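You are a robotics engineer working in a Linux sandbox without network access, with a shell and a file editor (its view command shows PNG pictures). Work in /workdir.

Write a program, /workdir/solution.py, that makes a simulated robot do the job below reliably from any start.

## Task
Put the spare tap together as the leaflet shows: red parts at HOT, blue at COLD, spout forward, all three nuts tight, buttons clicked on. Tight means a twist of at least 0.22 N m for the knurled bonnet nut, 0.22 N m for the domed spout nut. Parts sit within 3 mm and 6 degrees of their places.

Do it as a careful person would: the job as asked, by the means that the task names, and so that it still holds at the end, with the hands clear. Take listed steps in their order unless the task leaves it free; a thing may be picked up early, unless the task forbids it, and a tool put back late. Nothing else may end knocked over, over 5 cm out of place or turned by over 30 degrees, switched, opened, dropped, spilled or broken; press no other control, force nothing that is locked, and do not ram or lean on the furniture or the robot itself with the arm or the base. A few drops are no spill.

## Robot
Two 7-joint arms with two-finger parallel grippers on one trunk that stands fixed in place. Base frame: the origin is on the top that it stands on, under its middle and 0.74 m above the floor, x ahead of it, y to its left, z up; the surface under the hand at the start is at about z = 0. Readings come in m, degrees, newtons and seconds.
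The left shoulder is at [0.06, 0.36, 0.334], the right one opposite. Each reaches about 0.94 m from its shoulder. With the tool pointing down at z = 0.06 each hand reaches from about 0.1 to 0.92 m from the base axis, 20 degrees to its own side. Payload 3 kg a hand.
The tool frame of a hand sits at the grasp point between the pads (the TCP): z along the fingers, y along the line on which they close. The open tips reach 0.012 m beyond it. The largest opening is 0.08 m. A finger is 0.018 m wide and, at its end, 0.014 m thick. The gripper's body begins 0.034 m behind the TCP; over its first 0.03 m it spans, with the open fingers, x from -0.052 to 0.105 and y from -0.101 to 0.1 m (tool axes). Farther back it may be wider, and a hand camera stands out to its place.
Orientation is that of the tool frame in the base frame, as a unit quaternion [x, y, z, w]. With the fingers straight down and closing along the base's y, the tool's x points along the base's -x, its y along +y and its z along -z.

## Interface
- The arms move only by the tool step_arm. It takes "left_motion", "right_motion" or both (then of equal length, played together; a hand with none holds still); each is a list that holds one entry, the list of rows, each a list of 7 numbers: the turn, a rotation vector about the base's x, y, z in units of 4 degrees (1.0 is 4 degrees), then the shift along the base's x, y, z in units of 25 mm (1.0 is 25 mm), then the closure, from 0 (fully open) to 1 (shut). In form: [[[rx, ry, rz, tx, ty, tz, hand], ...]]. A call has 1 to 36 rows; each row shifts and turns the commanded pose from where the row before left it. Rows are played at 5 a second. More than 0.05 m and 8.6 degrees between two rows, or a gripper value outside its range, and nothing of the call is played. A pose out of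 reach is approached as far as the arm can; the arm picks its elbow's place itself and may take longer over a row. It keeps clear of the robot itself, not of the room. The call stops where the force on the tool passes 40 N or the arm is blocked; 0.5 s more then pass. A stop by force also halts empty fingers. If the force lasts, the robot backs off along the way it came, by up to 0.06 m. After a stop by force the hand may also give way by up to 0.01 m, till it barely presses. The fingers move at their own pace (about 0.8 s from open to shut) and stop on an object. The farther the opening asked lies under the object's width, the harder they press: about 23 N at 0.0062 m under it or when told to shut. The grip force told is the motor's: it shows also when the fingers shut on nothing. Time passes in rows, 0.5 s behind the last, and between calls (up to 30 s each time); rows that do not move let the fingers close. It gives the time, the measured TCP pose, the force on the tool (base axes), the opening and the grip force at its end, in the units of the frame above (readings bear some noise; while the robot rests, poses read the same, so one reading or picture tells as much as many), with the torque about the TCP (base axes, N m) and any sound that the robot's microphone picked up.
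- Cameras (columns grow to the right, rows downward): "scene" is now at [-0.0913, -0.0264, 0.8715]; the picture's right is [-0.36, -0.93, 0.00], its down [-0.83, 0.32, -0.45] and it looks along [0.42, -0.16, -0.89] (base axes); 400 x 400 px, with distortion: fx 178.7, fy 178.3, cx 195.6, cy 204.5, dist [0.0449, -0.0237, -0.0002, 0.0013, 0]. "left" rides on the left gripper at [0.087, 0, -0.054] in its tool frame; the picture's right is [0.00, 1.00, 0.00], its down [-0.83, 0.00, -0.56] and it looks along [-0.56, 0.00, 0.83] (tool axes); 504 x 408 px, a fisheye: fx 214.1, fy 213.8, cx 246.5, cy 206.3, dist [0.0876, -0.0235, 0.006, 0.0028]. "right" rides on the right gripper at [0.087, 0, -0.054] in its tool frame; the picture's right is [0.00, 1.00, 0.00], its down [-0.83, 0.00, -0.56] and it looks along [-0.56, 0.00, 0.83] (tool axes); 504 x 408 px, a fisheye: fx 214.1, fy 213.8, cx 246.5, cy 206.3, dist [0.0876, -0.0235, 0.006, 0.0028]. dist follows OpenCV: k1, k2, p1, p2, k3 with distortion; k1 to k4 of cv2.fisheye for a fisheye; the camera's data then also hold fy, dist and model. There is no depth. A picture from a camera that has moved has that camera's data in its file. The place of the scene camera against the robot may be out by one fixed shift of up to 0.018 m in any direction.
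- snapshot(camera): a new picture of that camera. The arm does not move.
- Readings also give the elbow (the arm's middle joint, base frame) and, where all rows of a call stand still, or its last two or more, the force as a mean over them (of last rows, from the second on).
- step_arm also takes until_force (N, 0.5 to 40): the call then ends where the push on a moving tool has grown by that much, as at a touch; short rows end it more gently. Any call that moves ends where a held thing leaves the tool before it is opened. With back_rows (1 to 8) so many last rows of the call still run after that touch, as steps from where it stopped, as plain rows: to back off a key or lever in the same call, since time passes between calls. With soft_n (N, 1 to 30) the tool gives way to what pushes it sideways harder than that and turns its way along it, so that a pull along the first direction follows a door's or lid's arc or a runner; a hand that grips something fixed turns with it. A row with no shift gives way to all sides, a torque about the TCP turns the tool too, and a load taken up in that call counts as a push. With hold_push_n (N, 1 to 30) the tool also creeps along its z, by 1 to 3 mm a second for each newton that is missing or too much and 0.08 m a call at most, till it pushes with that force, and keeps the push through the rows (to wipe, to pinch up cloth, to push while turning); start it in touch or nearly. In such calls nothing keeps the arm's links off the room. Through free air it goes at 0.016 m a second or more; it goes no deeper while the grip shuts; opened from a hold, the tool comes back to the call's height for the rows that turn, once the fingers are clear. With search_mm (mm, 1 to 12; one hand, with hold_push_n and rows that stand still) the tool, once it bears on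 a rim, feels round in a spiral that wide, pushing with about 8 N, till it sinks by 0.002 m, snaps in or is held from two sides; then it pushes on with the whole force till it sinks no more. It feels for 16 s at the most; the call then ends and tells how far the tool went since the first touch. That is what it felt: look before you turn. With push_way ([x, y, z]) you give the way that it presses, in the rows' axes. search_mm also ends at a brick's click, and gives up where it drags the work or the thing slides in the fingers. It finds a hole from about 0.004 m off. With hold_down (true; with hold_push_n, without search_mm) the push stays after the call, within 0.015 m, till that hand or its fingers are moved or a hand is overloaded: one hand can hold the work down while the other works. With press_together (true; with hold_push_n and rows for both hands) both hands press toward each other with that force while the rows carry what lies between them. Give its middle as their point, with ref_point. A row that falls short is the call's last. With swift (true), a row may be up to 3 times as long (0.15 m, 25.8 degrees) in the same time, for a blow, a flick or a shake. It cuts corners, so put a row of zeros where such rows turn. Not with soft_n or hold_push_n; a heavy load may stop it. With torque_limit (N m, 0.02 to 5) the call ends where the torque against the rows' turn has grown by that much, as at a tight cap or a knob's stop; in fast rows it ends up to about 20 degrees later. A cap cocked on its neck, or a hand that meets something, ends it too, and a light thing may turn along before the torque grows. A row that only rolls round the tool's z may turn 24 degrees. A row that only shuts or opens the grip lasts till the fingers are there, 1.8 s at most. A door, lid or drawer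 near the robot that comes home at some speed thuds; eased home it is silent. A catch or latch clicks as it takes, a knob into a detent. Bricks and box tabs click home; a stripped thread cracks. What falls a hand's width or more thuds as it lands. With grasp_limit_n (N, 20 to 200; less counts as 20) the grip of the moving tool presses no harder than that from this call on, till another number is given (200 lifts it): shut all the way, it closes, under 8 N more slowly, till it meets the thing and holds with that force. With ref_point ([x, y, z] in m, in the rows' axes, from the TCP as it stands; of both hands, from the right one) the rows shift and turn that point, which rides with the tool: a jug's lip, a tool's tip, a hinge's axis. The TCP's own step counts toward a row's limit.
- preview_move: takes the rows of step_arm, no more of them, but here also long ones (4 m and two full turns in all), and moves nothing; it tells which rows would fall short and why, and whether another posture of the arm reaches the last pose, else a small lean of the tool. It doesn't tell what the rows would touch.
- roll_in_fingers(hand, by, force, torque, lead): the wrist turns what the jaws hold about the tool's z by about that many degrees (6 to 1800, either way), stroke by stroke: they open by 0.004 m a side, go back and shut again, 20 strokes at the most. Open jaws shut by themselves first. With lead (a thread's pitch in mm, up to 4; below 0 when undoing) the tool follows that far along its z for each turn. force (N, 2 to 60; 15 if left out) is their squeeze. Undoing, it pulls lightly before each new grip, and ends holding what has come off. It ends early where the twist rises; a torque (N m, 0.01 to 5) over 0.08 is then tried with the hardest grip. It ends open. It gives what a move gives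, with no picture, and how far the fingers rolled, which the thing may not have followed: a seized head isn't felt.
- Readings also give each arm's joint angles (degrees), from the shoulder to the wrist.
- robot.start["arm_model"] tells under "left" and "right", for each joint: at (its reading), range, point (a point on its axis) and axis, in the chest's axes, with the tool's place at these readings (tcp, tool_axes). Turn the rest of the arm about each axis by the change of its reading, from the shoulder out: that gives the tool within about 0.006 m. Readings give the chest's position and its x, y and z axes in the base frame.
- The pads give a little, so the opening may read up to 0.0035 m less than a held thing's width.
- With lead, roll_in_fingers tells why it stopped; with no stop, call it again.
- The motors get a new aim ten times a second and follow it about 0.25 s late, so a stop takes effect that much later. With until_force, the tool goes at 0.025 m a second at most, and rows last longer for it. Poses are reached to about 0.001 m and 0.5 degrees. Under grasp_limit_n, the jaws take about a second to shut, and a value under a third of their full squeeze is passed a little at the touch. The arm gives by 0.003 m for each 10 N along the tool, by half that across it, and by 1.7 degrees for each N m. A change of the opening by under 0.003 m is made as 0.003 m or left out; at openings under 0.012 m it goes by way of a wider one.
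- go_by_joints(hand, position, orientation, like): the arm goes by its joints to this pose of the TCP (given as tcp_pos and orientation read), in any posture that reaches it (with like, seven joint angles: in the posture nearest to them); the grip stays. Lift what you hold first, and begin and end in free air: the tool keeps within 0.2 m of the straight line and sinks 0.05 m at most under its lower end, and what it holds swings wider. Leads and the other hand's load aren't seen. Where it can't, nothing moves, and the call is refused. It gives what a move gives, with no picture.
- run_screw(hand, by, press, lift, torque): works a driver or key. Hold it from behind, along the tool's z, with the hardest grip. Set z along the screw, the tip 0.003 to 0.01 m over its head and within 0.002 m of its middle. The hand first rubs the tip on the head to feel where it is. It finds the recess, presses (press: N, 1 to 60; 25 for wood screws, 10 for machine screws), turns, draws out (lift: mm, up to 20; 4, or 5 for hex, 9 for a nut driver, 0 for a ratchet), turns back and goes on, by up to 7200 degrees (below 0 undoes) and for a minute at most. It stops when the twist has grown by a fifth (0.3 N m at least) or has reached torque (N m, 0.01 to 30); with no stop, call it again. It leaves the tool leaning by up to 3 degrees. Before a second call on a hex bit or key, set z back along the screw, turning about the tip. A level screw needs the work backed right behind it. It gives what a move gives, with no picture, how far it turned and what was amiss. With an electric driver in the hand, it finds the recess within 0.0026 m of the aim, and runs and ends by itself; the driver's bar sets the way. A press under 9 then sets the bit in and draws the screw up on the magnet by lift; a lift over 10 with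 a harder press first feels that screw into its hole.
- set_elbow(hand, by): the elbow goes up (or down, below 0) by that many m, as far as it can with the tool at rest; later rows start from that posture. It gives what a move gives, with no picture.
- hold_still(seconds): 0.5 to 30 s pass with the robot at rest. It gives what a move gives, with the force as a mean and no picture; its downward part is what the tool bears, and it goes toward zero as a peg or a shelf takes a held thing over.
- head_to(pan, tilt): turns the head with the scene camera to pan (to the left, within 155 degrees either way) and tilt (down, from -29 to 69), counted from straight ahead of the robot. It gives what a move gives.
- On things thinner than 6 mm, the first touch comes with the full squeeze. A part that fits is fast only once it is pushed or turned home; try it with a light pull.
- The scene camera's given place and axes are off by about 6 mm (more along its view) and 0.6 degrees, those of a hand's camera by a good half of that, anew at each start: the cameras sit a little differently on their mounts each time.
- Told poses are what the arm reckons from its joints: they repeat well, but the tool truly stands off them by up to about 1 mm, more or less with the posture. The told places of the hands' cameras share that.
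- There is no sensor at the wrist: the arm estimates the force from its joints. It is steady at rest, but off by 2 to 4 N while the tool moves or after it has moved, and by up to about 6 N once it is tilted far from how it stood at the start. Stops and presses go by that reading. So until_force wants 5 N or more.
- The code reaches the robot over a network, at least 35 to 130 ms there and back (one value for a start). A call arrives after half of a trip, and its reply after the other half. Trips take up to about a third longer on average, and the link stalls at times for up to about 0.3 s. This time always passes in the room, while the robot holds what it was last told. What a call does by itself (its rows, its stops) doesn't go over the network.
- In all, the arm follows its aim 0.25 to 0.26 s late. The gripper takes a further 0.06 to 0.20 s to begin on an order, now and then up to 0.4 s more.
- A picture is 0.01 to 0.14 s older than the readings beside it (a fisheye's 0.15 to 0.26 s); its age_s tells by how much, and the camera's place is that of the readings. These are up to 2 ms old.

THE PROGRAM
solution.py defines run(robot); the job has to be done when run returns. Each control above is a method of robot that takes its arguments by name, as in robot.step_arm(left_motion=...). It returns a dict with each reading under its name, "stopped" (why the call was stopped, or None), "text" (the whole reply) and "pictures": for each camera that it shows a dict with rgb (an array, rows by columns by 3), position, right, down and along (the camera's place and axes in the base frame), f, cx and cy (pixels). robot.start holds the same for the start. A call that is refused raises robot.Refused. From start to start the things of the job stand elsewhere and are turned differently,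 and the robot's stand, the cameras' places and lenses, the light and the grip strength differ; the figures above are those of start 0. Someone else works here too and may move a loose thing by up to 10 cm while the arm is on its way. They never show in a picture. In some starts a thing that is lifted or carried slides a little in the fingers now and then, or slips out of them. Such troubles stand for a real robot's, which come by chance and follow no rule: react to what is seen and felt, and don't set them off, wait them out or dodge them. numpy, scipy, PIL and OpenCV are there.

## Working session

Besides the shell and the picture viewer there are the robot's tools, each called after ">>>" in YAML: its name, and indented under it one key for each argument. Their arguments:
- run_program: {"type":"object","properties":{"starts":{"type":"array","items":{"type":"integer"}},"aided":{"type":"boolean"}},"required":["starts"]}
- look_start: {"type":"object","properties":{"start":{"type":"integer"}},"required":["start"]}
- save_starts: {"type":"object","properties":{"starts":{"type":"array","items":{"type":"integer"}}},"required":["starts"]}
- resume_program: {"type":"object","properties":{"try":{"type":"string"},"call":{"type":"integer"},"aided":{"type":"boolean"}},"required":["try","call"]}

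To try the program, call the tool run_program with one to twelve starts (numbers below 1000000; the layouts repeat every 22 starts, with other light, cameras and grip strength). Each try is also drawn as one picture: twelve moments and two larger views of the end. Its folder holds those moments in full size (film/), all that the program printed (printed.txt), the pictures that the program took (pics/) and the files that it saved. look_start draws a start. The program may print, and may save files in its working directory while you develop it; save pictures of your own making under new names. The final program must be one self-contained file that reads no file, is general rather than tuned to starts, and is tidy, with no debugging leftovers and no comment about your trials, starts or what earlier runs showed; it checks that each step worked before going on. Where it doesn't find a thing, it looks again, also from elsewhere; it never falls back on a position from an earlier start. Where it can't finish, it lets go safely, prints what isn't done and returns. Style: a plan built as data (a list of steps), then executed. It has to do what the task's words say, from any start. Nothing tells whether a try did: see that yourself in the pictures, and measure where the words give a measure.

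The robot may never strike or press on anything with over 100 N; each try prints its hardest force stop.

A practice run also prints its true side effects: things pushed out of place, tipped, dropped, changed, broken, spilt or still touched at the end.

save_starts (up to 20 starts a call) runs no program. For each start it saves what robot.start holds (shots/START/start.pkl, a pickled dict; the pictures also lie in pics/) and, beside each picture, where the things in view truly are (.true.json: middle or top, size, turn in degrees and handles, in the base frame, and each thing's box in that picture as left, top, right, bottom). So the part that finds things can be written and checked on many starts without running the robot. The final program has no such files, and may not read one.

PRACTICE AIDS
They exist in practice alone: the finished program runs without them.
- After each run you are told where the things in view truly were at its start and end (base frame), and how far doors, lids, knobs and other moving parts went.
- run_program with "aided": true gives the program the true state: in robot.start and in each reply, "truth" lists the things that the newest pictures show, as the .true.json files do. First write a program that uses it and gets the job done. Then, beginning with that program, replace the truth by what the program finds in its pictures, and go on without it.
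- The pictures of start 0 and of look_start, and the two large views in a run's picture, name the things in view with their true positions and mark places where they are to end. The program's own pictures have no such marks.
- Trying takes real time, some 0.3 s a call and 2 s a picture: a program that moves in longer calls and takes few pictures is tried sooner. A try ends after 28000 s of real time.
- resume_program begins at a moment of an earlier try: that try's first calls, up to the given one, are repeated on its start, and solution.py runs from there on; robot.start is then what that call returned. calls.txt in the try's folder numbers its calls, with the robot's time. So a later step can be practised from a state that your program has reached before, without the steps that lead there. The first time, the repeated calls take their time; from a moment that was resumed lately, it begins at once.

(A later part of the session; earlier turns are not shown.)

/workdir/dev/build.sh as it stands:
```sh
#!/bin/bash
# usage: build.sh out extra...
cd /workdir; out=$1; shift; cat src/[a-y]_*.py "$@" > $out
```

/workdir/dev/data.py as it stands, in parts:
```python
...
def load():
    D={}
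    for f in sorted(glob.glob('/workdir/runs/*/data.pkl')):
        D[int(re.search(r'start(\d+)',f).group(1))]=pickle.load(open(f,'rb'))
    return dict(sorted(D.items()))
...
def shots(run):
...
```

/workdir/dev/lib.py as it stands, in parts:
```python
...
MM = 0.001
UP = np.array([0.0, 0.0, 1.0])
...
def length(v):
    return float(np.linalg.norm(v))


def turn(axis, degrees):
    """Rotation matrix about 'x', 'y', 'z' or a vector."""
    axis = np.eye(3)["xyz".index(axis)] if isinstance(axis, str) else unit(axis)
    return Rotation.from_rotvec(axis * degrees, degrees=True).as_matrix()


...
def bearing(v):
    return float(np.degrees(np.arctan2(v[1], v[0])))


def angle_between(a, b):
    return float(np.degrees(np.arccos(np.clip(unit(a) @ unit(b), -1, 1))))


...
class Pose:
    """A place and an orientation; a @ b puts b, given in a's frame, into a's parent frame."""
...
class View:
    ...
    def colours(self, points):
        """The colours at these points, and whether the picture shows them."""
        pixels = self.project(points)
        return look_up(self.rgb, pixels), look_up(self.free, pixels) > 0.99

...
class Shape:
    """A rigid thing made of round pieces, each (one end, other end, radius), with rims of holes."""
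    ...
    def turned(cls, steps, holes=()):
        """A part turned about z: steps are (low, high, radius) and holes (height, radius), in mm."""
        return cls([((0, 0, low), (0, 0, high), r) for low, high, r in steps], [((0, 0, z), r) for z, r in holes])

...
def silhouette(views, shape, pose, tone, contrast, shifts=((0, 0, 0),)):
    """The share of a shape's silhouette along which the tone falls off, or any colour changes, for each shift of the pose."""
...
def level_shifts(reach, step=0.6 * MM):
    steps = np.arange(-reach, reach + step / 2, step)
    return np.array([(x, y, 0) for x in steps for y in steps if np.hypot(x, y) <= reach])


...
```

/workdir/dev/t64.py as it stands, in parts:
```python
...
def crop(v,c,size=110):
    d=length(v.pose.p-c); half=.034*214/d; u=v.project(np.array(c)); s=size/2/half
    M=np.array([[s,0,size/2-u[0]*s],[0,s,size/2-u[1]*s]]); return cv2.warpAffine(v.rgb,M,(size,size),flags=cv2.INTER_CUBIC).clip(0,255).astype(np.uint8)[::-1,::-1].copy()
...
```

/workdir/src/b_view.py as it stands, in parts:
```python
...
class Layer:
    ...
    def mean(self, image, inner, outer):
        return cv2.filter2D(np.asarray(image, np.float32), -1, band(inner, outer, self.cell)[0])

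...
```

```bash
cd /workdir; grep -l "not between the fingers\|left the tool\|leaves the tool" runs/*/printed.txt | tr '\n' ' '; echo; grep -h -i "stopped.*\(slip\|left\b.*tool\|held thing\)" runs/*/printed.txt | cut -c1-200 | sort | uniq -c | sort -rn | head -20; cat src/c_tz_room.py | sed -n 1,66p; cat dev/log.py dev/r1.py dev/v.sh
```

```text
runs/034_start3/printed.txt runs/034_start5/printed.txt runs/040_start5/printed.txt runs/042_start17/printed.txt runs/043_start11/printed.txt 
      2 STOPPED stopped in row 6 (left hand): the force on the tool passed its limit at 43 N (the readings are from after the stop) (hand on the other arm); the commanded pose is now the measured one
      1 head pan, tilt: [-16.9, 63.6] ['stopped', 'text', 'time_s', 'left_tcp_pos', 'left_orientation', 'left_wrist_force', 'left_wrist_torque', 'left_opening', 'left_gripper_force', 'left_joint angles', 'lef
      1 [625 977s] 13 Trouble: the right arm was stopped: stopped in row 3 (right hand): the held thing left the tool; the commanded pose is now the measured one @ carry_out:1840 > lower:1772 > move:1051 > fo
      1 [592 931s] 13 Trouble: the left arm was stopped: stopped in row 5 (left hand): the held thing left the tool; the commanded pose is now the measured one @ carry_out:1838 > fetch:1633 > take:1507 > move
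      1 [319 503s] 7 Trouble: the right arm was stopped: stopped in row 5 (right hand): the held thing left the tool; the commanded pose is now the measured one @ carry_out:1838 > fetch:1633 > take:1507 > mov
      1 [282 406s] 12 Trouble: the left arm was stopped: stopped in row 4 (left hand): the held thing left the tool; the commanded pose is now the measured one @ carry_out:1973 > fetch:1781 > take:1594 > move
      1 [135 217s] 10 Trouble: the right arm was stopped: stopped in row 5 (right hand): the held thing left the tool; the commanded pose is now the measured one @ carry_out:1973 > fetch:1781 > take:1594 > mo
      1 Trouble: the right arm was stopped: stopped in row 7 (right hand): the held thing left the tool; the commanded pose is now the measured one.
      1 Trouble: the right arm was stopped: stopped in row 4 (right hand): the held thing left the tool; the commanded pose is now the measured one.
      1 Trouble: the right arm was stopped: stopped in row 24 (right hand): the held thing left the tool; the commanded pose is now the measured one.
      1 STOPPED stopped in row 7 (left hand): the force on the tool passed its limit at 40 N (the readings are from after the stop); the commanded pose is now the measured one
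      1 STOPPED stopped in row 7 (left hand): the force on the tool passed its limit at 40 N (the readings are from after the stop) (hand on the other arm); the commanded pose is now the measured one
      1 STOPPED stopped in row 6 (left hand): the force on the tool passed its limit at 50 N (the readings are from after the stop) (hand on the other arm); the commanded pose is now the measured one
      1 STOPPED stopped in row 5 (left hand): the force on the tool passed its limit at 43 N (the readings are from after the stop) (hand on the other arm); the commanded pose is now the measured one
      1 STOPPED stopped in row 4 (left hand): the force on the tool passed its limit at 58 N (the readings are from after the stop) (hand on the other arm); the commanded pose is now the measured one
      1 STOPPED stopped in row 4 (left hand): the force on the tool passed its limit at 40 N (the readings are from after the stop) (hand on the other arm); the commanded pose is now the measured one
      1 STOPPED stopped in row 3 (left hand): the force on the tool passed its limit at 55 N (the readings are from after the stop) (hand on the other arm); the commanded pose is now the measured one
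      1 STOPPED stopped in row 3 (left hand): the force on the tool passed its limit at 40 N (the readings are from after the stop) (hand on the other arm); the commanded pose is now the measured one
# ---------------------------------------------------------------- the things that stand about

SPOUT_REST = ((-113, -36, 0), (113, 36, 14)), ((-102, -16, 14), (-64, 16, 46)), ((64, -16, 14), (102, 16, 46))
CARTRIDGE_HOLDER = (((-80, -20, 0), (80, 20, 13)),)
LEAFLET_SLOPE, LEAFLET_HEIGHT = 2.0, 0.27


def wood(rgb):
    r, g, b = np.moveaxis(rgb, -1, 0) + 6
    return ramp(r / b, 1.15, 1.5) * ramp(r / g, 1.05, 1.2)


def paper(rgb):
    r, g, b = np.moveaxis(rgb, -1, 0) + 6
    return ramp(b / r, 1.3, 1.17) * ramp(g / r, 0.84, 0.9) * ramp(g / r, 1.17, 1.1)


def find_board(views, grid, boxes, known):
    """The frame of a wooden board, whose first box is its plate, or None."""
    half = vec(*boxes[0][1]) * MM
    brown, *edge = fuse(views, grid, half[2], lambda layer: [wood(layer.rgb), *layer.edge], 3)
    best = 0.15, None
    for yaw in range(0, 180, 3):
        turned, (cos, sin) = Turned(grid, yaw), turn("z", 2 * yaw)[:2, 0]
        facing, plate = turned.of(np.float32(edge[0] * cos + edge[1] * sin)), turned.of(brown * ~known)
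        sides = [-turned.strip(facing, (half[0], 0.002), (0, side * half[1])).clip(-1, 0) for side in (1, -1)]
        ends = sum(turned.strip(facing, (0.002, half[1]), (side * half[0], 0)) for side in (1, -1)).clip(0, 2) / 2
        inside, share = turned.strip(plate, half[:2]), np.prod(half[:2] / (half[:2] + 0.01))
        round_it = (turned.strip(plate, half[:2] + 0.01) - share * inside) / (1 - share)
        score = turned.back(np.float32(np.cbrt(sides[0] * sides[1] * ends) * inside ** 2 * (1.2 - round_it)))
        if score.max() > best[0]:
            best = score.max(), Pose(vec(*grid.xy.reshape(-1, 2)[score.argmax()], 0), turn("z", yaw))
    return best[1]


def leaflet_heights(views, grid, known):
    """Heights of the leaflets: sheets that lean back from a straight white edge on the table."""
    def cells(span):
        return round(span / grid.cell)
    tone, white = fuse(views, grid, 0.0, lambda layer: [whiteness(layer.rgb) - 4, paper(layer.rgb)], 2)
    rise = np.roll(tone, -cells(0.004), 0) - np.roll(tone, cells(0.004), 0)
    edge = (rise > 0.18) & (np.roll(white, -cells(0.004), 0) > 0.75)
    edge = ndimage.binary_opening(ndimage.maximum_filter(edge, (3, 1)), np.ones((1, cells(0.05))))
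    sheet = ndimage.uniform_filter(white, (cells(0.1), cells(0.02)))
    foot = edge & (np.roll(sheet, -cells(0.05), 0) > 0.45) & ~known
    feet, count = ndimage.label(ndimage.binary_dilation(foot, np.ones((3, cells(0.04)))))
    heights = np.zeros(grid.shape)
    for label in range(1, count + 1):
        points = grid.xy[foot & (feet == label)]
        slope, offset = stats.siegelslopes(points[:, 0], points[:, 1])
        points = points[np.abs(points[:, 0] - offset - slope * points[:, 1]) < 0.005]
        slope, offset = np.polyfit(points[:, 1], points[:, 0], 1)
        back, along = unit(vec(1, -slope)), unit(vec(slope, 1))
        beside = np.maximum((points @ along).min() - grid.xy @ along, grid.xy @ along - (points @ along).max())
        behind = (grid.xy - (offset, 0)) @ back + 0.002
        heights = np.maximum(heights, (beside < 0.002) * np.clip(behind * LEAFLET_SLOPE, 0, LEAFLET_HEIGHT))
    return heights


def clutter(views, grid):
    """From 0 to 1, how much each cell differs from the bare surface round it."""
    picture = np.dstack(fuse(views, grid, 0.006, lambda layer: np.moveaxis(layer.rgb, -1, 0), 3)).clip(0, 255)
    change = np.log(picture + 20) - np.log(cv2.medianBlur(picture.astype(np.uint8), 41) + 20.0)
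    return ramp(np.abs(change).mean(-1) + np.ptp(change, axis=-1), 0.3, 0.5)


import pickle, traceback, time as _time, zlib
np.set_printoptions(precision=1, suppress=True, linewidth=200)
class Spy:
    """dev: logs calls, keeps pictures and truth"""
    def __init__(s, robot):
        s.r = robot; s.start = robot.start; s.Refused = robot.Refused; s.shots = []; s.truth = []; s.tag = ''; s.t = 0; s.f = open('calls.log', 'w'); s.n = 0; s.step = None
    def __getattr__(s, name):
        def call(**kw):
            r = getattr(s.r, name)(**kw); s.n += 1
            if 'time_s' in r: s.t = r['time_s']
            if 'right_joint angles' in r: s.q = {k: np.array(r[k + '_joint angles']) for k in ('left', 'right')}
            if r.get('truth'): s.truth = r['truth']
            if name == 'snapshot': s.last = r['pictures'][kw['camera']]; s.truth = r.get('truth') or []
            side = 'left' if 'left_motion' in kw else 'right'
            extra = [l for l in r['text'].split('\n') if l.startswith(('heard', 'stopped')) or 'would fall' in l]
            o = {k: v for k, v in kw.items() if 'motion' not in k}
            if name == 'step_arm':
                m = np.array(kw[side + '_motion'][0]); g = lambda k: np.array(r[f'{side}_{k}'])
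                print(s.n, f'{s.t:.0f}', s.tag, side[0], len(m), 'rz%.0f dz%.1f c%.2f' % (m[:, 2].sum() * 4, m[:, 5].sum() * 25, m[-1, 6]), o or '', g('tcp_pos') * 1000, 'F', g('wrist_force'), 'Tz%.2f' % g('wrist_torque')[2], 'op%.1f gf%.0f' % (g('opening') * 1000, g('gripper_force')), [e[:60] for e in extra] or '', ('\n   TEXT ' + r['text'].split('time_s')[0][:500]) if 'search_mm' in kw else '', file=s.f, flush=True)
            elif name != 'preview_move' or extra: print(s.n, name, o, [e[:200] for e in extra], file=s.f, flush=True)
            return r
        return call
SPY = None
def say(*a, quiet=True):
    if not quiet: print(f'[{SPY.n} {SPY.t:.0f}s]', *a, flush=True)
    print(f'## [{SPY.n} {SPY.t:.0f}s]', *a, file=SPY.f, flush=True)
KEY = dict(zip(KINDS + (SPOUT,), ['rubber valve seat', 'red cart', 'blue cart', 'bonnet', 'acrylic knob', 'red index', 'blue index', 'diverter', 'bearing ring', 'domed', 'swivel spout']))
MID = dict(zip(KINDS + (SPOUT,), [vec(0, 0, z * MM) for z in (6, 30, 30, 8, 16, 5, 5, 17, 4, 13)] + [vec(.08, 0, .036)]))
def err(kind, pose):
    c = pose @ MID[kind]; T = [t for t in SPY.truth if KEY[kind] in t['name']]
    if not T: return 'no truth'
    t = min(T, key=lambda t: length(t['centre'] - c))
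    return f"true-est {(t['centre'] - c) * 1000} tilt {t['tilt']}/{angle_between(pose.R[:, 2], UP):.0f}" + (f" yaw {t['yaw']}/{bearing(pose.R[:, 0]) + 90:.0f}" if kind is SPOUT else '')
def hook(cls, name, after=None, before=None):
    old = getattr(cls, name); static = isinstance(cls.__dict__.get(name), staticmethod)
    def new(*a, **k):
        tag = SPY.tag
        if name != 'look': SPY.tag = name
        if before: before(*a, **k)
        try: r = old(*a, **k)
        finally: SPY.tag = tag
        if after: after(r, *a, **k)
        return r
    setattr(cls, name, staticmethod(new) if static else new)
def _look(v, arm):
    c = dict(SPY.last); c['rgb'] = cv2.imencode('.png', c['rgb'])[1]
    c.update(p=arm.pose.p, R=arm.pose.R, opening=arm.opening, cor=arm.correction, gain=arm.gain, side=arm.side, q=SPY.q[arm.side], tag=SPY.tag, n=SPY.n, truth=SPY.truth, step=getattr(SPY, 'step', None),
             held=arm.held and (arm.held.kind.name, arm.held.pose.p, arm.held.pose.R))
    with open('shots.pkl', 'ab') as f: pickle.dump(c, f)
    if arm.held and SPY.truth and SPY.tag != 'look_twice': say('   held', err(arm.held.kind, arm.pose @ arm.held.pose), 'op%.1f' % (arm.opening * 1000), quiet=True)
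hook(Arm, 'look', _look)
def _survey(r, s):
    say('tap', s.bench.tap.p * 1000, round(bearing(s.bench.tap.R[:, 0]), 2), [(a.correction * 1000) for a in s.arms])
    say(' '.join(f'{x.kind.name}:{x.score:.2f}({x.pose.p[0]*1000:.0f},{x.pose.p[1]*1000:.0f})' for x in s.bench.loose))
hook(Scout, 'survey', _survey)
hook(Scout, 'scan', before=lambda s, p, *a: say('  scan', p * 1000))
hook(Scout, 'sweep'); hook(Scout, 'round_the_tap')
hook(Handler, 'look_closely', lambda r, s, arm, seen, relief: say('  close', seen.kind.name, seen.pose.p[:2] * 1000, arm.side, 'lean%.0f' % angle_between(-arm.pose.R[:, 2], UP), r and f'{r.score:.2f} moved {(r.pose.p - seen.pose.p)[:2] * 1000} ' + err(r.kind, r.pose)))
hook(Handler, 'take', lambda r, s, *a: r and (r.arm.look(), None))
hook(Handler, 'set_aside', lambda r, s, arm: say('  set aside', s.bench.loose[-1].kind.name, s.bench.loose[-1].pose.p * 1000))
hook(Handler, 'hand_over', lambda r, s, g: (say('  passed', r.side, 'station', TUBE.local(r.held.pose.inverse().p)[0] * 1000 // 1, 'roll %.0f' % roll_round_tube(r.held.pose.inverse())), r.look()))
hook(Fitter, 'sight_port', lambda r, s, step, axis: say('  port', (r - axis)[:2] * 1000))
hook(Handler, 'come_down', lambda r, s, seen, A: r and (r.cost > 8 or not r.suits) and say('  c%.0f' % r.cost, 'SHOVE' * (r.shove is not None), 'unsuited' * (not r.suits)))
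hook(Fitter, 'come_over')
hook(Fitter, 'lower', lambda r, s, step, *a: say('  foot %.1f' % ((s.worker.pose @ s.worker.held.pose).p[2] * 1000 - step.rests * 1000), s.worker.force, s.worker.heard))
hook(Fitter, 'confirm', lambda r, s, step, axis: say('  done', err(step.kind, Pose(axis + UP * step.home))))
_sh = shows_home
def shows_home(*a):
    r = _sh(*a)
    if not r: say('  NOTHOME')
    return r
hook(Fitter, 'line_up'); hook(Fitter, 'press_home', before=lambda *a: say('  PRESS')); hook(Fitter, 'swing', before=lambda s, sp, a: say('  swing %.1f' % a))
hook(Fitter, 'lower_spout', lambda r, s, step, *a: say('  foot %.1f' % ((s.worker.pose @ s.worker.held.pose).p[2] * 1000 - step.rests * 1000), s.worker.force))
hook(Fitter, 'sight_fitted_spout', lambda r, s, sp: say('  spout z%.1f' % (sp.pose.p[2] * 1000), err(SPOUT, sp.pose)))
hook(Fitter, 'screw', lambda r, s, step, axis: say('  turned %.0f' % s.turned[step]))
_ti = Trouble.__init__
def _trouble(s, *a):
    _ti(s, *a); say('TROUBLE', a[0][:90], '@', '>'.join(f.name for f in traceback.extract_stack()[-9:-1] if f.name not in ('new', 'run', 'insist', '<module>')))
Trouble.__init__ = _trouble
def _step(s, step):
    SPY.step = PLAN.index(step); say('STEP', SPY.step, step.name)
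    b = s.bench; N = lambda L: [(x.kind.name, x.pose.p, x.pose.R, x.score) for x in L]
    pickle.dump(dict(n=SPY.n, tap=(b.tap.p, b.tap.R), fixtures=b.fixtures.astype(np.float16), clutter=b.clutter.astype(np.float16), top=b.top, shown=b.shown.astype(np.float16), inspected=b.inspected, loose=N(b.loose), fitted=N(b.fitted), cor=[a.correction for a in s.arms], gain=[a.gain for a in s.arms], closure=[a.closure for a in s.arms], worker=s.arms.index(s.worker)), open(f'state{SPY.step}.pkl', 'wb'))
hook(Fitter, 'carry_out', before=_step)
def brief():
    import sys
    t, e, tb = sys.exc_info()
    return f'{t.__name__}: {e} @ ' + ' > '.join(f'{f.name}:{f.lineno}' for f in traceback.extract_tb(tb) if f.name not in ('new', 'run'))

def restore(f, path):
    st = pickle.load(open(path, 'rb')); N = lambda L: [Sighting(BYNAME[n], Pose(p, R), sc) for n, p, R, sc in L]
    b = f.bench = Bench.__new__(Bench); b.tap = Pose(*st['tap']); b.fixtures = st['fixtures'].astype(np.float32); b.clutter = st['clutter'].astype(np.float32)
    b.top = st.get('top', TABLE.xy[..., 1] > -0.5); b.snags = []; b.shown = st['shown'].astype(np.float32); b.inspected = st['inspected']; f.assembled = [s.placed(b.tap) for s in PLAN if s.by != 'swivel']; b.loose, b.fitted = N(st['loose']), N(st['fitted']); f.worker = f.arms[st['worker']]; f.helper = f.arms[1 - st['worker']]
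    for a, c, g, k in zip(f.arms, st['cor'], st['gain'], st['closure']): a.correction, a.gain, a.closure = c, g, k
BYNAME = {k.name: k for k in KINDS + (SPOUT,)}

_run = run
def run(robot):
    global SPY
    SPY = Spy(robot)
    try: _run(SPY)
    except Exception: say(SPY.step, brief(), quiet=False)
    say('end', quiet=False)
#!/bin/bash
# v.sh RUNGLOB [from step]: compact log
for d in /workdir/runs/$1*; do echo "== $(basename $d)"; grep -h "##" $d/calls.log | grep -v "spout:\|seat:" | sed -E 's/^## \[[0-9]+ [0-9]+s\] +//; s/true-est//; s/ tilt 0\/0//; s/ +/ /g; s/\[ /[/g' | tr '\n' ';' | sed 's/STEP/\n/g' | awk -v f=${2:-0} 'NR==1&&f==0 || NR>1&&$1>=f'; echo; done
```

```bash
cd /workdir; cat dev/t64.py; cat dev/t66.py; cat dev/t68.py | head -60
```

```text
from data import *
from ds import KEY
ORDER=(BONNET_NUT, KNOB, DOMED_NUT, RED_BUTTON, SEAT, RING, RED_CARTRIDGE, DIVERTER)
def cases(run):
    """groups of views with the truth of the tumbled part"""
    V=[v for v in shots(run) if v.step is not None]; out=[]; seen0={}
    for v in V:
        if v.held: continue
        k=ORDER[v.step]
        if v.tag=='fallen' or v.tag in('fclose','look_twice'):
            T=[t for t in v.truth if KEY[k] in t['name']]
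            if not T: continue
            t=min(T,key=lambda t:angle_between(v.pose.R[:,2],np.array(t['centre'])-v.pose.p)-40*(t['tilt']>20))
            key=(v.step,tuple(np.round(t['centre'],2)),t['tilt']//20)
            if not out or out[-1]['key']!=key: out.append(dict(key=key,kind=k,t=t,far=[],near=[]))
            out[-1]['far' if v.tag=='fallen' else 'near'].append(v)
    return out
def crop(v,c,size=110):
    d=length(v.pose.p-c); half=.034*214/d; u=v.project(np.array(c)); s=size/2/half
    M=np.array([[s,0,size/2-u[0]*s],[0,s,size/2-u[1]*s]]); return cv2.warpAffine(v.rgb,M,(size,size),flags=cv2.INTER_CUBIC).clip(0,255).astype(np.uint8)[::-1,::-1].copy()
if __name__=='__main__':
    C=cases(sys.argv[1]); rows=[]
    for k in ORDER:
        r=[]
        for lo,hi in((0,20),(160,181),(21,159)):
            c=[c for c in C if c['kind'] is k and lo<=c['t']['tilt']<=hi]
            far=[(v,x) for x in c for v in x['far']][:1]; near=[(v,x) for x in c for v in x['near']][:2]
            ims=[crop(v,x['t']['centre'],128) for v,x in far+near]; ims+=[np.zeros((128,128,3),np.uint8)]*(3-len(ims)); r+=ims
        rows.append(np.hstack(r))
    cv2.imwrite('/tmp/m.png',np.vstack(rows)[...,::-1])
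from t64 import *
def score(views,kind,R,xy):
    look=kind.look; pose=settled(kind,R)+xy; sh=level_shifts(.008,1.3*MM)
    a=silhouette(views,kind.shape,pose,None,7,sh); b=silhouette(views,kind.shape,pose,look.tone,look.contrast,sh)
    k=(a+b).argmax(); return a[k]+b[k],pose+sh[k],a[k],b[k]
for run in sys.argv[1:]:
  for c in cases(run):
    V=c['far']; k=c['kind']; t=c['t']
    if len(V)<2: continue
    xy=np.array(t['centre'])*(1,1,0)+vec(.002,-.002,0); t0=time.time(); o=''
    for name,Rs in (('up',[np.eye(3)]),('inv',[turn('x',180)]),*((str(tl),[turn('z',y)@turn('y',tl) for y in range(0,360,15)]) for tl in k.lies)):
        s,p,a,b=max((score(V,k,R,xy) for R in Rs),key=lambda x:x[0])
        p2,share=fit_pose(V,k.shape,p,[.003,.003,.001,FIXED,FIXED,.1 if len(Rs)>1 else FIXED],(2.5,1.5,1.5),creases=False)
        a=silhouette(V,k.shape,p2,None,7)[0]; b=silhouette(V,k.shape,p2,k.look.tone,k.look.contrast)[0]
        o+=' %s %.2f %.2f %.2f |'%(name,a,b,share)
        if name=='up' and k.mouth:
            top=k.height*1000; m=Shape.turned([(top-.1,top,k.mouth)]); o+=' M%.2f |'%silhouette(V,m,p2,brightness,-.25,level_shifts(.001,.5*MM)).max()
    print(k.name.split()[-1][:4],t['tilt'],len(V),o,'%.1fs'%(time.time()-t0))
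import pickle,numpy as np,cv2
o=pickle.load(open('/tmp/knob.pkl','rb')); np.set_printoptions(precision=2,suppress=True,linewidth=200)
f=lambda B:np.median(B[4:7].max(0)-B[9:13].mean(0))
g=lambda B:np.percentile(B[4:8].max(0)-B[9:13].mean(0),25)
print([(round(a),round(d*1000),round(float(f(B)),2),round(float(g(B)),2)) for r,inv,a,d,B,s,im in o if inv])
for lo,hi in((0,15),(15,30),(30,45),(45,55),(55,70)):
    L=[B for r,inv,a,d,B,s,im in o if not inv and lo<=a<hi]; print(lo,len(L),np.percentile([f(B) for B in L],[0,10,50,90]),np.percentile([g(B) for B in L],[0,10,50,90]))
I=[x[6] for x in o if x[1]][:12]; U=[x[6] for x in sorted([x for x in o if not x[1] and 25<x[2]<60],key=lambda x:f(x[4]))][:24]
I+=[I[0]*0]*(12-len(I)); cv2.imwrite('/tmp/m.png',np.vstack([np.hstack(I),np.hstack(U[:12]),np.hstack(U[12:])])[...,::-1])
```

```bash
cd /workdir; cat dev/data.py; cat dev/t67.py; grep -h "held\|close knob" runs/042_start17/calls.log | sed -n 1,200p | grep -i "op4[3-6]\|knob" | cut -c1-160; grep -h "##" runs/045_start19/calls.log | grep -i "op4[3-6]" | cut -c1-160 | head -20
```

```text
import sys; sys.path.insert(0,'/workdir/dev')
from lib import *; import pickle, glob, time, cam, re
np.set_printoptions(precision=2,suppress=True,linewidth=200)
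def load():
    D={}
    for f in sorted(glob.glob('/workdir/runs/*/data.pkl')):
        D[int(re.search(r'start(\d+)',f).group(1))]=pickle.load(open(f,'rb'))
    return dict(sorted(D.items()))
def draw(view,shape,pose,half=60,scale=4,**kw):
    c=view.project(pose@np.mean([(a+b)/2 for a,b,r in shape.pieces],0))
    M=np.array([[scale,0,(half-c[0])*scale],[0,scale,(half-c[1])*scale]],float)
    im=cv2.warpAffine(view.rgb,M,(2*half*scale,2*half*scale),flags=cv2.INTER_CUBIC).clip(0,255).astype(np.uint8)
    P,_=shape.outline(pose.local(view.pose.p),**kw)
    for u,v in (view.project(pose@P)-c+half)*scale:
        cv2.circle(im,(int(u*16),int(v*16)),12,(255,0,255),-1,cv2.LINE_AA,4)
    return im[::-1,::-1].copy()
def scene(s,D=None):
    d=(D or load())[s]; f=f'/workdir/dev/cal{s}.pkl'
    import os
    if os.path.exists(f): C=pickle.load(open(f,'rb'))
    else:
        C={}
        for side in ('right','left'):
            V=[View(c,c['p'],0.08,np.zeros(6),1.0) for c in d['shots'] if c['tag'] in('calib','survey','close') and c['side']==side and (c['tag']=='calib' or length(c['position'][:2]-d['tap'][0][:2])<0.25)]
            cor,tap,sh=calibrate(V,Pose(*d['tap']),0.005); C[side]=(cor,tap.p,tap.R,sh,white_balance(V,tap))
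        pickle.dump(C,open(f,'wb'))
    V=[]
    for c in d['shots']:
        v=View(c,c['p'],c['opening'],C[c['side']][0],C[c['side']][4]); v.tag=c['tag']; v.side=c['side']; v.name=c.get('name'); v.centre=c.get('centre'); V.append(v)
    return V,Pose(*C['right'][1:3]),d['truth'],C
def flat(v,x,y,z,half,res):
    n=int(round(half/res)); g=np.arange(-n,n+1)*res; X,Y=np.meshgrid(x-g,y-g,indexing='ij')
    return v.colours(np.stack([X,Y,np.full_like(X,z)],-1))[0].clip(0,255).astype(np.uint8)
def shots(run):
    out=[]; f=open(glob.glob(f'/workdir/runs/{run}/shots.pkl')[0],'rb')
    while True:
        try: c=pickle.load(f)
        except EOFError: break
        c['rgb']=cv2.imdecode(c['rgb'],1); out.append(c)
    last={c['side']:c for c in out}
    V=[]
    for c in out:
        early=c['step'] is None; k=last[c['side']] if early else c
        v=View(c,c['p'],c['opening'],k['cor'],k['gain'])
        for a in('tag','side','n','truth','step','opening'): setattr(v,a,c[a])
        v.arm=Pose(c['p'],c['R']); v.held=c['held'] and Sighting(BYNAME[c['held'][0]],Pose(*c['held'][1:]),1); v.pic=c
        V.append(v)
    return V
BYNAME={k.name:k for k in KINDS+(SPOUT,)}
def u8(v): return v.rgb.clip(0,255).astype(np.uint8)[::-1,::-1].copy()
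from t64 import *
rs=np.arange(3,10,.5)*MM; ang=np.linspace(0,2*np.pi,24,endpoint=False); ring=np.stack([np.cos(ang),np.sin(ang),0*ang],1)
HOLE=Shape.turned([(31.8,31.9,4.6)]); out=[]
for run in sorted(d.split('/')[-2] for d in glob.glob('/workdir/runs/04[0-5]*/shots.pkl')):
    for v in shots(run):
        for t in v.truth:
            c=np.array(t['centre'])
            if 'acrylic' in t['name'] and (t['tilt']<5 or t['tilt']>175) and v.colours(c[None]+UP*.016)[1][0] and length(v.pose.p-c)<.2 and abs(c[2]-.086)>.002:
                a=angle_between(v.pose.p-c-UP*.016,UP)
                if a>70: continue
                sh=level_shifts(.005,.25*MM); p=Pose(c-UP*.016); s=silhouette([v],HOLE,p,brightness,-1.2,sh); p=p+sh[s.argmax()]
                B=brightness(v.colours(p.p+UP*.0319+rs[:,None,None]*ring)[0]); out.append((run,t['tilt']>90,a,length(v.pose.p-c),B,s.max(),crop(v,c+UP*.016,400)[150:250,150:250]))
pickle.dump(out,open('/tmp/knob.pkl','wb'))
## [546 839s]   close knob [ 225.7 -197.3] right lean30 0.87 moved [0.2 0.2] true-est [0.1 0.1 0. ] tilt 0/0
## [555 850s]    held true-est [ 0.1  0.1 -0. ] tilt 0/0 op45.0
## [561 856s]    held true-est [0.6 0.8 0.4] tilt 0/0 op45.0
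## [564 858s]    held true-est [0.6 0.8 0.4] tilt 0/0 op45.0
## [581 881s]   close knob [374.5 118.4] right lean0 0.59 moved [ 1.2 -1.8] true-est [-0.7  1.4  0. ] tilt 0/0
## [590 892s]    held true-est [-0.7  1.4  0. ] tilt 0/0 op44.1
## [616 921s]   close knob [325.4  29.2] right lean0 0.67 moved [ 0.4 -0.5] true-est [-0.7  1.2  0. ] tilt 180/0
## [625 931s]    held true-est [0.3 0.2 0. ] tilt 180/0 op45.0
## [631 938s]    held true-est [0.1 0.5 0.4] tilt 180/0 op44.6
## [634 940s]    held true-est [ 0.6  0.8 -0.6] tilt 180/0 op44.6
## [253 356s]    held true-est [ 0.5 -0.8 -0. ] tilt 0/0 op45.1
## [296 405s]    held true-est [ 1.  -1.   0.6] tilt 90/90 op44.0
## [340 457s]    held true-est [-0.  -1.   2.6] tilt 180/180 op44.8
## [385 511s]    held true-est [ 1.  -1.   0.6] tilt 90/90 op44.0
```

```bash
cd /workdir; dev/build.sh dev/lib.py; cat > dev/t69.py <<'E'
from t64 import *
up=[];inv=[]
for run in sorted(d.split('/')[-2] for d in glob.glob('/workdir/runs/04[0-5]*/shots.pkl')):
    n=0
    for v in shots(run):
        for t in v.truth:
            c=np.array(t['centre'])
            if 'acrylic' in t['name'] and length(v.pose.p-c)<.135 and v.colours(c[None]+UP*.016)[1][0]:
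                a=angle_between(v.pose.p-c-UP*.016,UP)
                if a<40: continue
                im=crop(v,c,200); cv2.putText(im,f'{run[1:3]}/{run[9:]} {a:.0f}',(2,12),0,.4,(255,0,255))
                if t['tilt']>175: inv.append(im)
                elif t['tilt']<5 and n<1 and v.held: up.append(im); n+=1
print(len(up),len(inv))
def rows(L,k): 
    L=L[:7*k]; L+=[L[0]*0]*(7*k-len(L)); return [np.hstack(L[7*i:7*i+7]) for i in range(k)]
cv2.imwrite('/tmp/m.png',np.vstack(rows(inv,2)+rows(up,2))[...,::-1])
E
cd dev; python t69.py
```

```text
11 7
```

View /tmp/m.png

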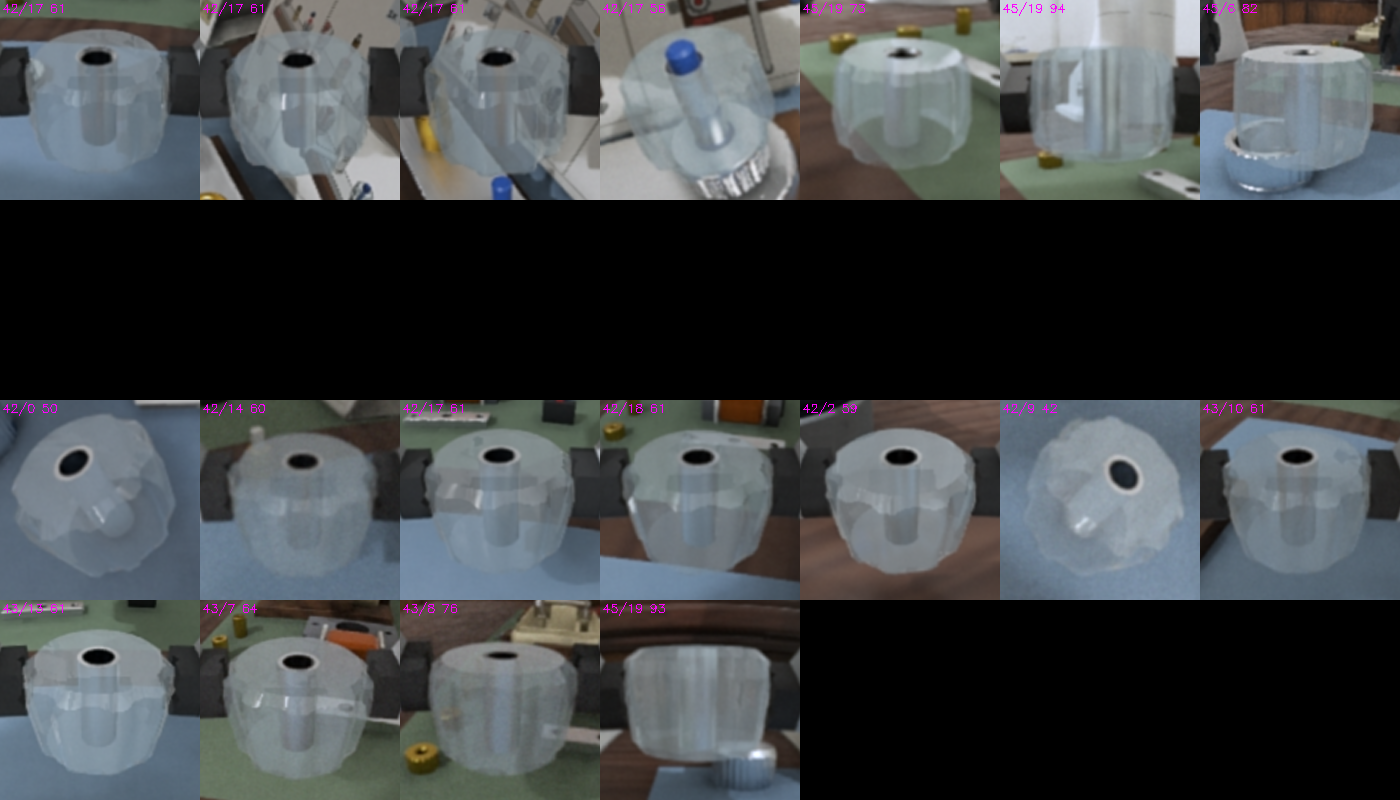

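```bash
cd /workdir/dev; cat > t70.py <<'E'
from t64 import *
HOLE=Shape.turned([(31.8,31.9,4.7)]); out=[]
for run in sorted(d.split('/')[-2] for d in glob.glob('/workdir/runs/04[0-5]*/shots.pkl')):
    for v in shots(run):
        for t in v.truth:
            c=np.array(t['centre'])
            if 'acrylic' in t['name'] and (t['tilt']<3 or t['tilt']>177) and v.colours(c[None]+UP*.016)[1][0] and length(v.pose.p-c)<.19 and abs(c[2]-.086)>.002:
                a=angle_between(v.pose.p-c-UP*.016,UP)
                if not 20<a<70: continue
                v2=copy.copy(v); del v2.pic; v2.truth=None
                out.append((run,t['tilt']>90,a,c,v2,bool(v.held)))
pickle.dump(out,open('/tmp/knob2.pkl','wb')); print(len(out),sum(o[1] for o in out))
E
python t70.py; cat > t71.py <<'E'
from t64 import *
out=pickle.load(open('/tmp/knob2.pkl','rb')); HOLE=Shape.turned([(31.8,31.9,4.7)])
rs=np.arange(17,26.1,.5)*MM
def prof(v,p,z,far):
    tw=bearing(v.pose.p-p)+180*far; d=np.array([turn('z',tw+a)[:,0] for a in range(-40,41,4)])
    c=v.colours(p+UP*z+rs[:,None,None]*d)[0]; g=np.linalg.norm(c[2:]-c[:-2],axis=-1); g=g/(g.max(0)+3); return g.mean(1)
R={}
for run,inv,a,c,v,held in out:
    sh=level_shifts(.005,.2*MM); p=Pose(c-UP*.016); s=silhouette([v],HOLE,p,brightness,-1.5,sh); p=p+sh[s.argmax()]
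    T,F=prof(v,p.p,.0319,1),prof(v,p.p,0,0); R.setdefault((inv,a>40,a>55),[]).append((T,F))
    if inv: print(run,round(a),held,rs[1:-1][T.argmax()]*1000,rs[1:-1][F.argmax()]*1000)
print(rs[1:-1]*1000)
for k,L in sorted(R.items()):
    L=np.array(L); print(k,len(L)); print(L.mean(0)); print([np.percentile(rs[1:-1][L[:,i].argmax(1)]*1000,[0,10,50,90,100]) for i in (0,1)])
E
python t71.py
```

```text
163 4
042_start17 45 False 20.0 20.0
042_start17 61 True 20.0 18.000000000000004
042_start17 61 True 20.0 18.000000000000004
042_start17 61 True 20.5 19.5
[17.5 18.  18.5 19.  19.5 20.  20.5 21.  21.5 22.  22.5 23.  23.5 24.  24.5 25.  25.5]
(False, False, False) 39
[[0.17 0.29 0.47 0.61 0.61 0.52 0.41 0.29 0.2  0.15 0.11 0.1  0.09 0.09 0.09 0.09 0.1 ]
 [0.2  0.26 0.37 0.46 0.47 0.44 0.45 0.44 0.35 0.24 0.17 0.14 0.12 0.11 0.1  0.1  0.11]]
[array([17.5, 18.9, 19.5, 20. , 20.5]), array([18.5, 19. , 20. , 21.5, 24. ])]
(False, True, False) 58
[[0.28 0.46 0.67 0.79 0.73 0.54 0.33 0.2  0.12 0.09 0.08 0.08 0.08 0.08 0.09 0.09 0.09]
 [0.19 0.25 0.39 0.52 0.56 0.53 0.46 0.35 0.25 0.17 0.13 0.12 0.11 0.11 0.11 0.1  0.1 ]]
[array([18.5, 18.5, 19. , 19.5, 20. ]), array([18.5 , 19.  , 19.5 , 20.15, 21.  ])]
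(False, True, True) 62
[[0.49 0.63 0.71 0.7  0.6  0.46 0.34 0.26 0.21 0.19 0.18 0.17 0.17 0.17 0.17 0.18 0.18]
 [0.22 0.3  0.41 0.54 0.6  0.54 0.4  0.27 0.19 0.16 0.16 0.15 0.14 0.14 0.15 0.15 0.15]]
[array([17.5, 18. , 18.5, 19. , 23. ]), array([17.5, 18.5, 19.5, 20. , 21.5])]
(True, True, False) 1
[[0.14 0.17 0.24 0.41 0.67 0.82 0.73 0.49 0.25 0.1  0.05 0.05 0.05 0.04 0.04 0.04 0.04]
 [0.31 0.47 0.47 0.42 0.42 0.48 0.45 0.33 0.18 0.08 0.04 0.04 0.04 0.05 0.05 0.06 0.06]]
[array([20., 20., 20., 20., 20.]), array([20., 20., 20., 20., 20.])]
(True, True, True) 3
[[0.15 0.15 0.24 0.38 0.56 0.66 0.64 0.51 0.36 0.26 0.22 0.21 0.2  0.18 0.17 0.23 0.26]
 [0.46 0.57 0.54 0.47 0.41 0.35 0.28 0.25 0.25 0.23 0.22 0.25 0.26 0.25 0.26 0.29 0.28]]
[array([20. , 20. , 20. , 20.4, 20.5]), array([18. , 18. , 18. , 19.2, 19.5])]
```

```bash
cd /workdir/dev; export OMP_NUM_THREADS=1 OPENBLAS_NUM_THREADS=1; (python t66.py 045_start19 > /tmp/a.txt &  python t66.py 045_start6 > /tmp/b.txt; wait); cat /tmp/a.txt /tmp/b.txt | cut -c1-120; cat x3.py; cat ../src/c_tap.py | head -30
```

```text
nut 180 3  up 0.88 0.83 0.45 | M0.87 | inv 0.94 0.93 0.57 | 90 0.90 0.56 0.27 | 0.7s
nut 90 3  up 0.66 0.24 0.12 | M-0.03 | inv 0.66 0.31 0.11 | 90 0.80 0.72 0.25 | 0.7s
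nut 0 3  up 0.96 0.96 0.46 | M-0.08 | inv 0.94 0.95 0.46 | 90 0.83 0.57 0.18 | 0.7s
knob 90 3  up 0.73 0.62 0.16 | M-0.19 | inv 0.73 0.72 0.17 | 90 0.88 0.93 0.25 | 1.0s
knob 180 3  up 0.93 0.98 0.32 | M0.66 | inv 0.94 0.98 0.36 | 90 0.70 0.73 0.14 | 1.0s
knob 90 3  up 0.72 0.65 0.18 | M-0.18 | inv 0.68 0.70 0.14 | 90 0.92 0.94 0.30 | 1.0s
knob 0 3  up 0.91 0.98 0.31 | M0.41 | inv 0.91 0.96 0.29 | 90 0.77 0.85 0.15 | 1.0s
nut 180 3  up 0.86 0.63 0.23 | M0.77 | inv 0.91 0.88 0.42 | 90 0.89 0.72 0.19 | 0.8s
nut 90 3  up 0.67 0.36 0.12 | M-0.03 | inv 0.67 0.35 0.12 | 90 0.73 0.54 0.24 | 0.8s
nut 180 3  up 0.94 0.92 0.49 | M0.92 | inv 0.93 0.92 0.49 | 90 0.87 0.71 0.14 | 0.8s
nut 90 3  up 0.64 0.40 0.11 | M-0.12 | inv 0.63 0.40 0.14 | 90 0.79 0.62 0.25 | 0.8s
nut 0 3  up 0.84 0.76 0.19 | M0.09 | inv 0.84 0.76 0.17 | 90 0.71 0.49 0.15 | 0.8s
butt 90 3  up 0.72 0.81 0.11 | M-0.22 | inv 0.73 0.86 0.13 | 90 0.84 0.91 0.35 | 0.5s
butt 180 3  up 0.93 0.86 0.40 | M0.90 | inv 0.93 0.86 0.41 | 90 0.84 0.64 0.25 | 0.5s
butt 90 3  up 0.74 0.84 0.15 | M-0.24 | inv 0.75 0.85 0.16 | 90 0.85 0.83 0.29 | 0.5s
butt 0 3  up 0.91 0.92 0.26 | M-0.16 | inv 0.91 0.90 0.27 | 90 0.83 0.62 0.15 | 0.5s
seat 90 3  up 0.67 0.75 0.17 | inv 0.76 0.92 0.21 | 90 0.78 0.81 0.30 | 0.5s
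seat 180 3  up 0.79 0.69 0.41 | inv 0.80 0.93 0.45 | 90 0.73 0.83 0.19 | 0.5s
seat 90 3  up 0.73 0.77 0.17 | inv 0.83 0.92 0.25 | 90 0.84 0.83 0.39 | 0.5s
seat 0 3  up 0.82 0.70 0.39 | inv 0.83 0.94 0.44 | 90 0.71 0.86 0.20 | 0.5s
ring 0 3  up 0.98 0.98 0.51 | inv 0.98 0.98 0.50 | 90 0.72 0.40 0.15 | 0.8s
cart 100 3  up 0.65 0.32 0.13 | inv 0.54 0.20 0.10 | 61 0.73 0.60 0.13 | 100 0.82 0.82 0.21 | 1.8s
cart 0 3  up 0.84 0.96 0.30 | inv 0.56 0.36 0.08 | 61 0.56 0.43 0.09 | 100 0.54 0.36 0.10 | 1.8s
dive 90 3  up 0.74 0.88 0.07 | inv 0.73 0.79 0.07 | 90 0.87 0.92 0.22 | 0.7s
dive 0 3  up 0.89 0.86 0.31 | inv 0.77 0.82 0.17 | 90 0.61 0.40 0.09 | 0.7s
nut 90 3  up 0.64 0.18 0.16 | M0.11 | inv 0.64 0.26 0.14 | 90 0.78 0.66 0.34 | 0.7s
knob 108 3  up 0.56 0.43 0.18 | M0.08 | inv 0.58 0.42 0.12 | 90 0.56 0.48 0.16 | 1.0s
knob 180 3  up 0.67 0.49 0.18 | M0.18 | inv 0.66 0.51 0.18 | 90 0.63 0.49 0.16 | 1.0s
knob 0 3  up 0.93 0.98 0.35 | M0.47 | inv 0.92 0.95 0.25 | 90 0.74 0.76 0.21 | 1.0s
nut 180 3  up 0.97 0.97 0.51 | M0.86 | inv 0.97 0.97 0.50 | 90 0.87 0.72 0.28 | 0.8s
seat 90 3  up 0.81 0.78 0.27 | inv 0.90 0.91 0.26 | 90 0.92 0.88 0.55 | 0.6s
seat 180 3  up 0.94 0.70 0.53 | inv 0.94 0.94 0.59 | 90 0.86 0.85 0.27 | 0.6s
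ring 0 3  up 0.98 0.98 0.53 | inv 0.98 0.98 0.51 | 90 0.67 0.26 0.16 | 0.9s
cart 61 6  up 0.80 0.28 0.16 | inv 0.61 0.19 0.13 | 61 0.96 0.83 0.36 | 100 0.79 0.42 0.17 | 3.6s
dive 90 3  up 0.74 0.72 0.17 | inv 0.76 0.50 0.16 | 90 0.84 0.56 0.28 | 0.7s
dive 0 3  up 0.90 0.71 0.34 | inv 0.75 0.74 0.15 | 90 0.55 0.34 0.12 | 0.7s

DOWN = [1]
_release = release
def release(held):
    if not held.fallen or DOWN[0] > 0: return _release(held)
    options = []
    for pitch in range(-51, 67, 3):
        tool = Pose(np.zeros(3), pointing_down(0, pitch))
        foot, tips, body = ((tool @ points)[:, 2].min() for points in (held.skin, finger_points(0), HAND_BODY))
        floor = min(foot, tips, body - 0.008)
        if foot - floor < 0.007: options.append(settled(held.kind, tool.R @ held.pose.R) + UP * (foot - floor))
    return min(options, key=lambda pose: pose.R[2, 2])
def righting_grasps(seen, tight):
    axis, height = seen.pose.R[:, 2], seen.kind.height
    point, ground = seen.pose @ (UP * max(height / 2, height - 0.014)), seen.skin[:, 2].min()
    upside_down = abs(axis[2]) > 0.7
    for yaw, pitch in itertools.product((0,) if upside_down else (bearing(axis), bearing(-axis)), range(-27, 58, 6)):
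        R = pointing_down(yaw, pitch)
        pose = Pose(point - 0.006 * R[:, 2], R)
        grasp = seen.pose.inverse() @ (pose + UP * max(ground + 0.001 - (pose @ finger_points(0))[:, 2].min(), 0))
        if seen.kind.shape.distance(grasp @ HAND_BODY).min() > 0.003:
            lean = angle_between(release(replace(seen, pose=grasp.inverse())).R[:, 2], UP * DOWN[0]) - 90 * upside_down
            for spin in range(0, 360, 10) if upside_down else (0,):
                yield max(lean - 6, 0) / 2, Pose(np.zeros(3), turn("z", spin)) @ grasp, False
def by_truth(views, last):
    kind = last.kind; T = [t for v in views for t in v.truth if KEY[kind] in t['name']]
    t = min(T, key=lambda t: length(t['centre'] - last.middle)); c = np.array(t['centre']); P = resting_poses(kind)
    if t['tilt'] < 30: R = np.eye(3)
    elif t['tilt'] > 150: R = P[1].R
    else:
        y0 = bearing(last.pose.R[:, 2]); tilt = angle_between(P[2].R[:, 2], UP)
        def at(R): p = settled(kind, R); return p + (c - p @ MID[kind]) * (1, 1, 0)
        R = max((turn('z', y0 + d) @ turn('y', tilt) for d in range(-30, 31, 5)), key=lambda R: silhouette(views, kind.shape, at(R), None, 8, level_shifts(.002, MM)).max() - abs(wrap(bearing(R[:, 2]) - y0)) / 600)
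    p = settled(kind, R); p = p + (c - p @ MID[kind]) * (1, 1, 0)
    say('  truly', kind.name, c * 1000, 'tilt', t['tilt'], 'yaw', t['yaw'], 'axis %.0f' % bearing(R[:, 2]), 'released at %.0f/%.0f' % (angle_between(last.pose.R[:, 2], UP), bearing(last.pose.R[:, 2])), (c - last.pose @ MID[kind]) * 1000)
    return Sighting(kind, p, 1.0, True)
_lk = Arm.look
def _look2(arm):
    v = _lk(arm); v.truth = SPY.truth; return v
Arm.look = _look2
class X(Fitter):
    def look_for(s, last):
        if not last.fallen: return super().look_for(last)
        SPY.tag = 'fallen'; views = [v for k in range(3) for v in [s.peek(last.middle, 120 * k)] if v]
        s.now = by_truth(views, last); s.bench.loose.append(s.now)
    def look_closely(s, arm, seen, relief):
        if not seen.fallen: return super().look_closely(arm, seen, relief)
        SPY.tag = 'fclose'; s.look_twice(arm, seen.middle, relief); return seen
    def tumble(s, kind):
        seen = min(s.bench.sightings(kind)[:2 if kind in (SEAT, BONNET_NUT, KNOB, RING) else 1], key=lambda x: least_cost(s.approaches(x)) + 100 * (x.score < .5)); seen.fallen = True; DOWN[0] = -1
        if least_cost(s.approaches(seen)) > 20:
            seen.fallen = False; s.move_aside(seen); seen = s.bench.loose[-1]; seen.fallen = True
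        for k in range(5):
            up = seen.pose.R[2, 2]
            if up < -.7 or k >= 2 or k and kind in (RED_CARTRIDGE, DIVERTER, RING): DOWN[0] = 1
            if DOWN[0] > 0 and up > .7: break
            a = s.take(seen, s.approaches(seen)); say('  pitch %.0f cost %.0f' % (angle_between(-a.arm.pose.R[:, 2], UP), a.cost)); s.set_aside(a.arm); seen = s.now
        seen.fallen = False
def run(robot):
    global SPY
    SPY = Spy(robot); f = X(SPY); f.survey(); f.assembled = []
    for i, kind in enumerate((BONNET_NUT, KNOB, DOMED_NUT, RED_BUTTON, SEAT, RING, RED_CARTRIDGE, DIVERTER)):
        SPY.step = i; say('STEP', i, kind.name)
        try: f.tumble(kind)
        except Exception:
            say(brief())
            try: f.recover()
            except Exception: say(brief()); f.worker.held = f.helper.held = None
# ---------------------------------------------------------------- the tap

PORTS = {"hot": vec(0, 0.102, 0.0615), "cold": vec(0, -0.102, 0.0615), "post": vec(0, 0, 0.1032)}
PORT_RADIUS = 0.0127
TAP_BRASS = Shape([((0, 102, 50), (0, 102, 61.4), 12.7), ((0, -102, 50), (0, -102, 61.4), 12.7),
                   ((0, 0, 50), (0, 0, 103.1), 12.35)])
FIXED = 1e-7    # the spread of a parameter that a fit is to leave alone


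def find_tap(views):
    """The tap's rough frame (x away from the labels, y towards HOT), or None."""
    def port_likeness(layer):
        metal = brass(layer.rgb)
        return (layer.mean(metal, 0.009, 0.013) - layer.mean(metal, 0.016, 0.020) + layer.circle(PORT_RADIUS)) / 2
    grid = TABLE
    evidence = {z: fuse(views, grid, z, port_likeness, margin=0.016, doubt=1.0)[0] for z in {port[2] for port in PORTS.values()}}
    headings = [turn("z", yaw) for yaw in np.arange(0, 180, 0.5)]
    posts = grid.peaks(evidence[PORTS["post"][2]], 0.01, 0.1)[:12]
    frames = [Pose(vec(*xy, 0), heading) for _, xy in posts for heading in headings]
    if not frames:
        return None
    scores = np.mean([grid.read(evidence[port[2]], np.array([frame @ port for frame in frames]))
                      for port in PORTS.values()], axis=0)
    if scores.max() < 0.3:
        return None
    best = frames[int(scores.argmax())]
    label = box_points((-0.046, 0.088, 0.03), (-0.036, 0.115, 0.03), 2 * MM)

    def labels_fit(frame):
        return sum((colour(rgb) * shown).sum() for view in views for colour, side in ((red, 1), (blue, -1))
```

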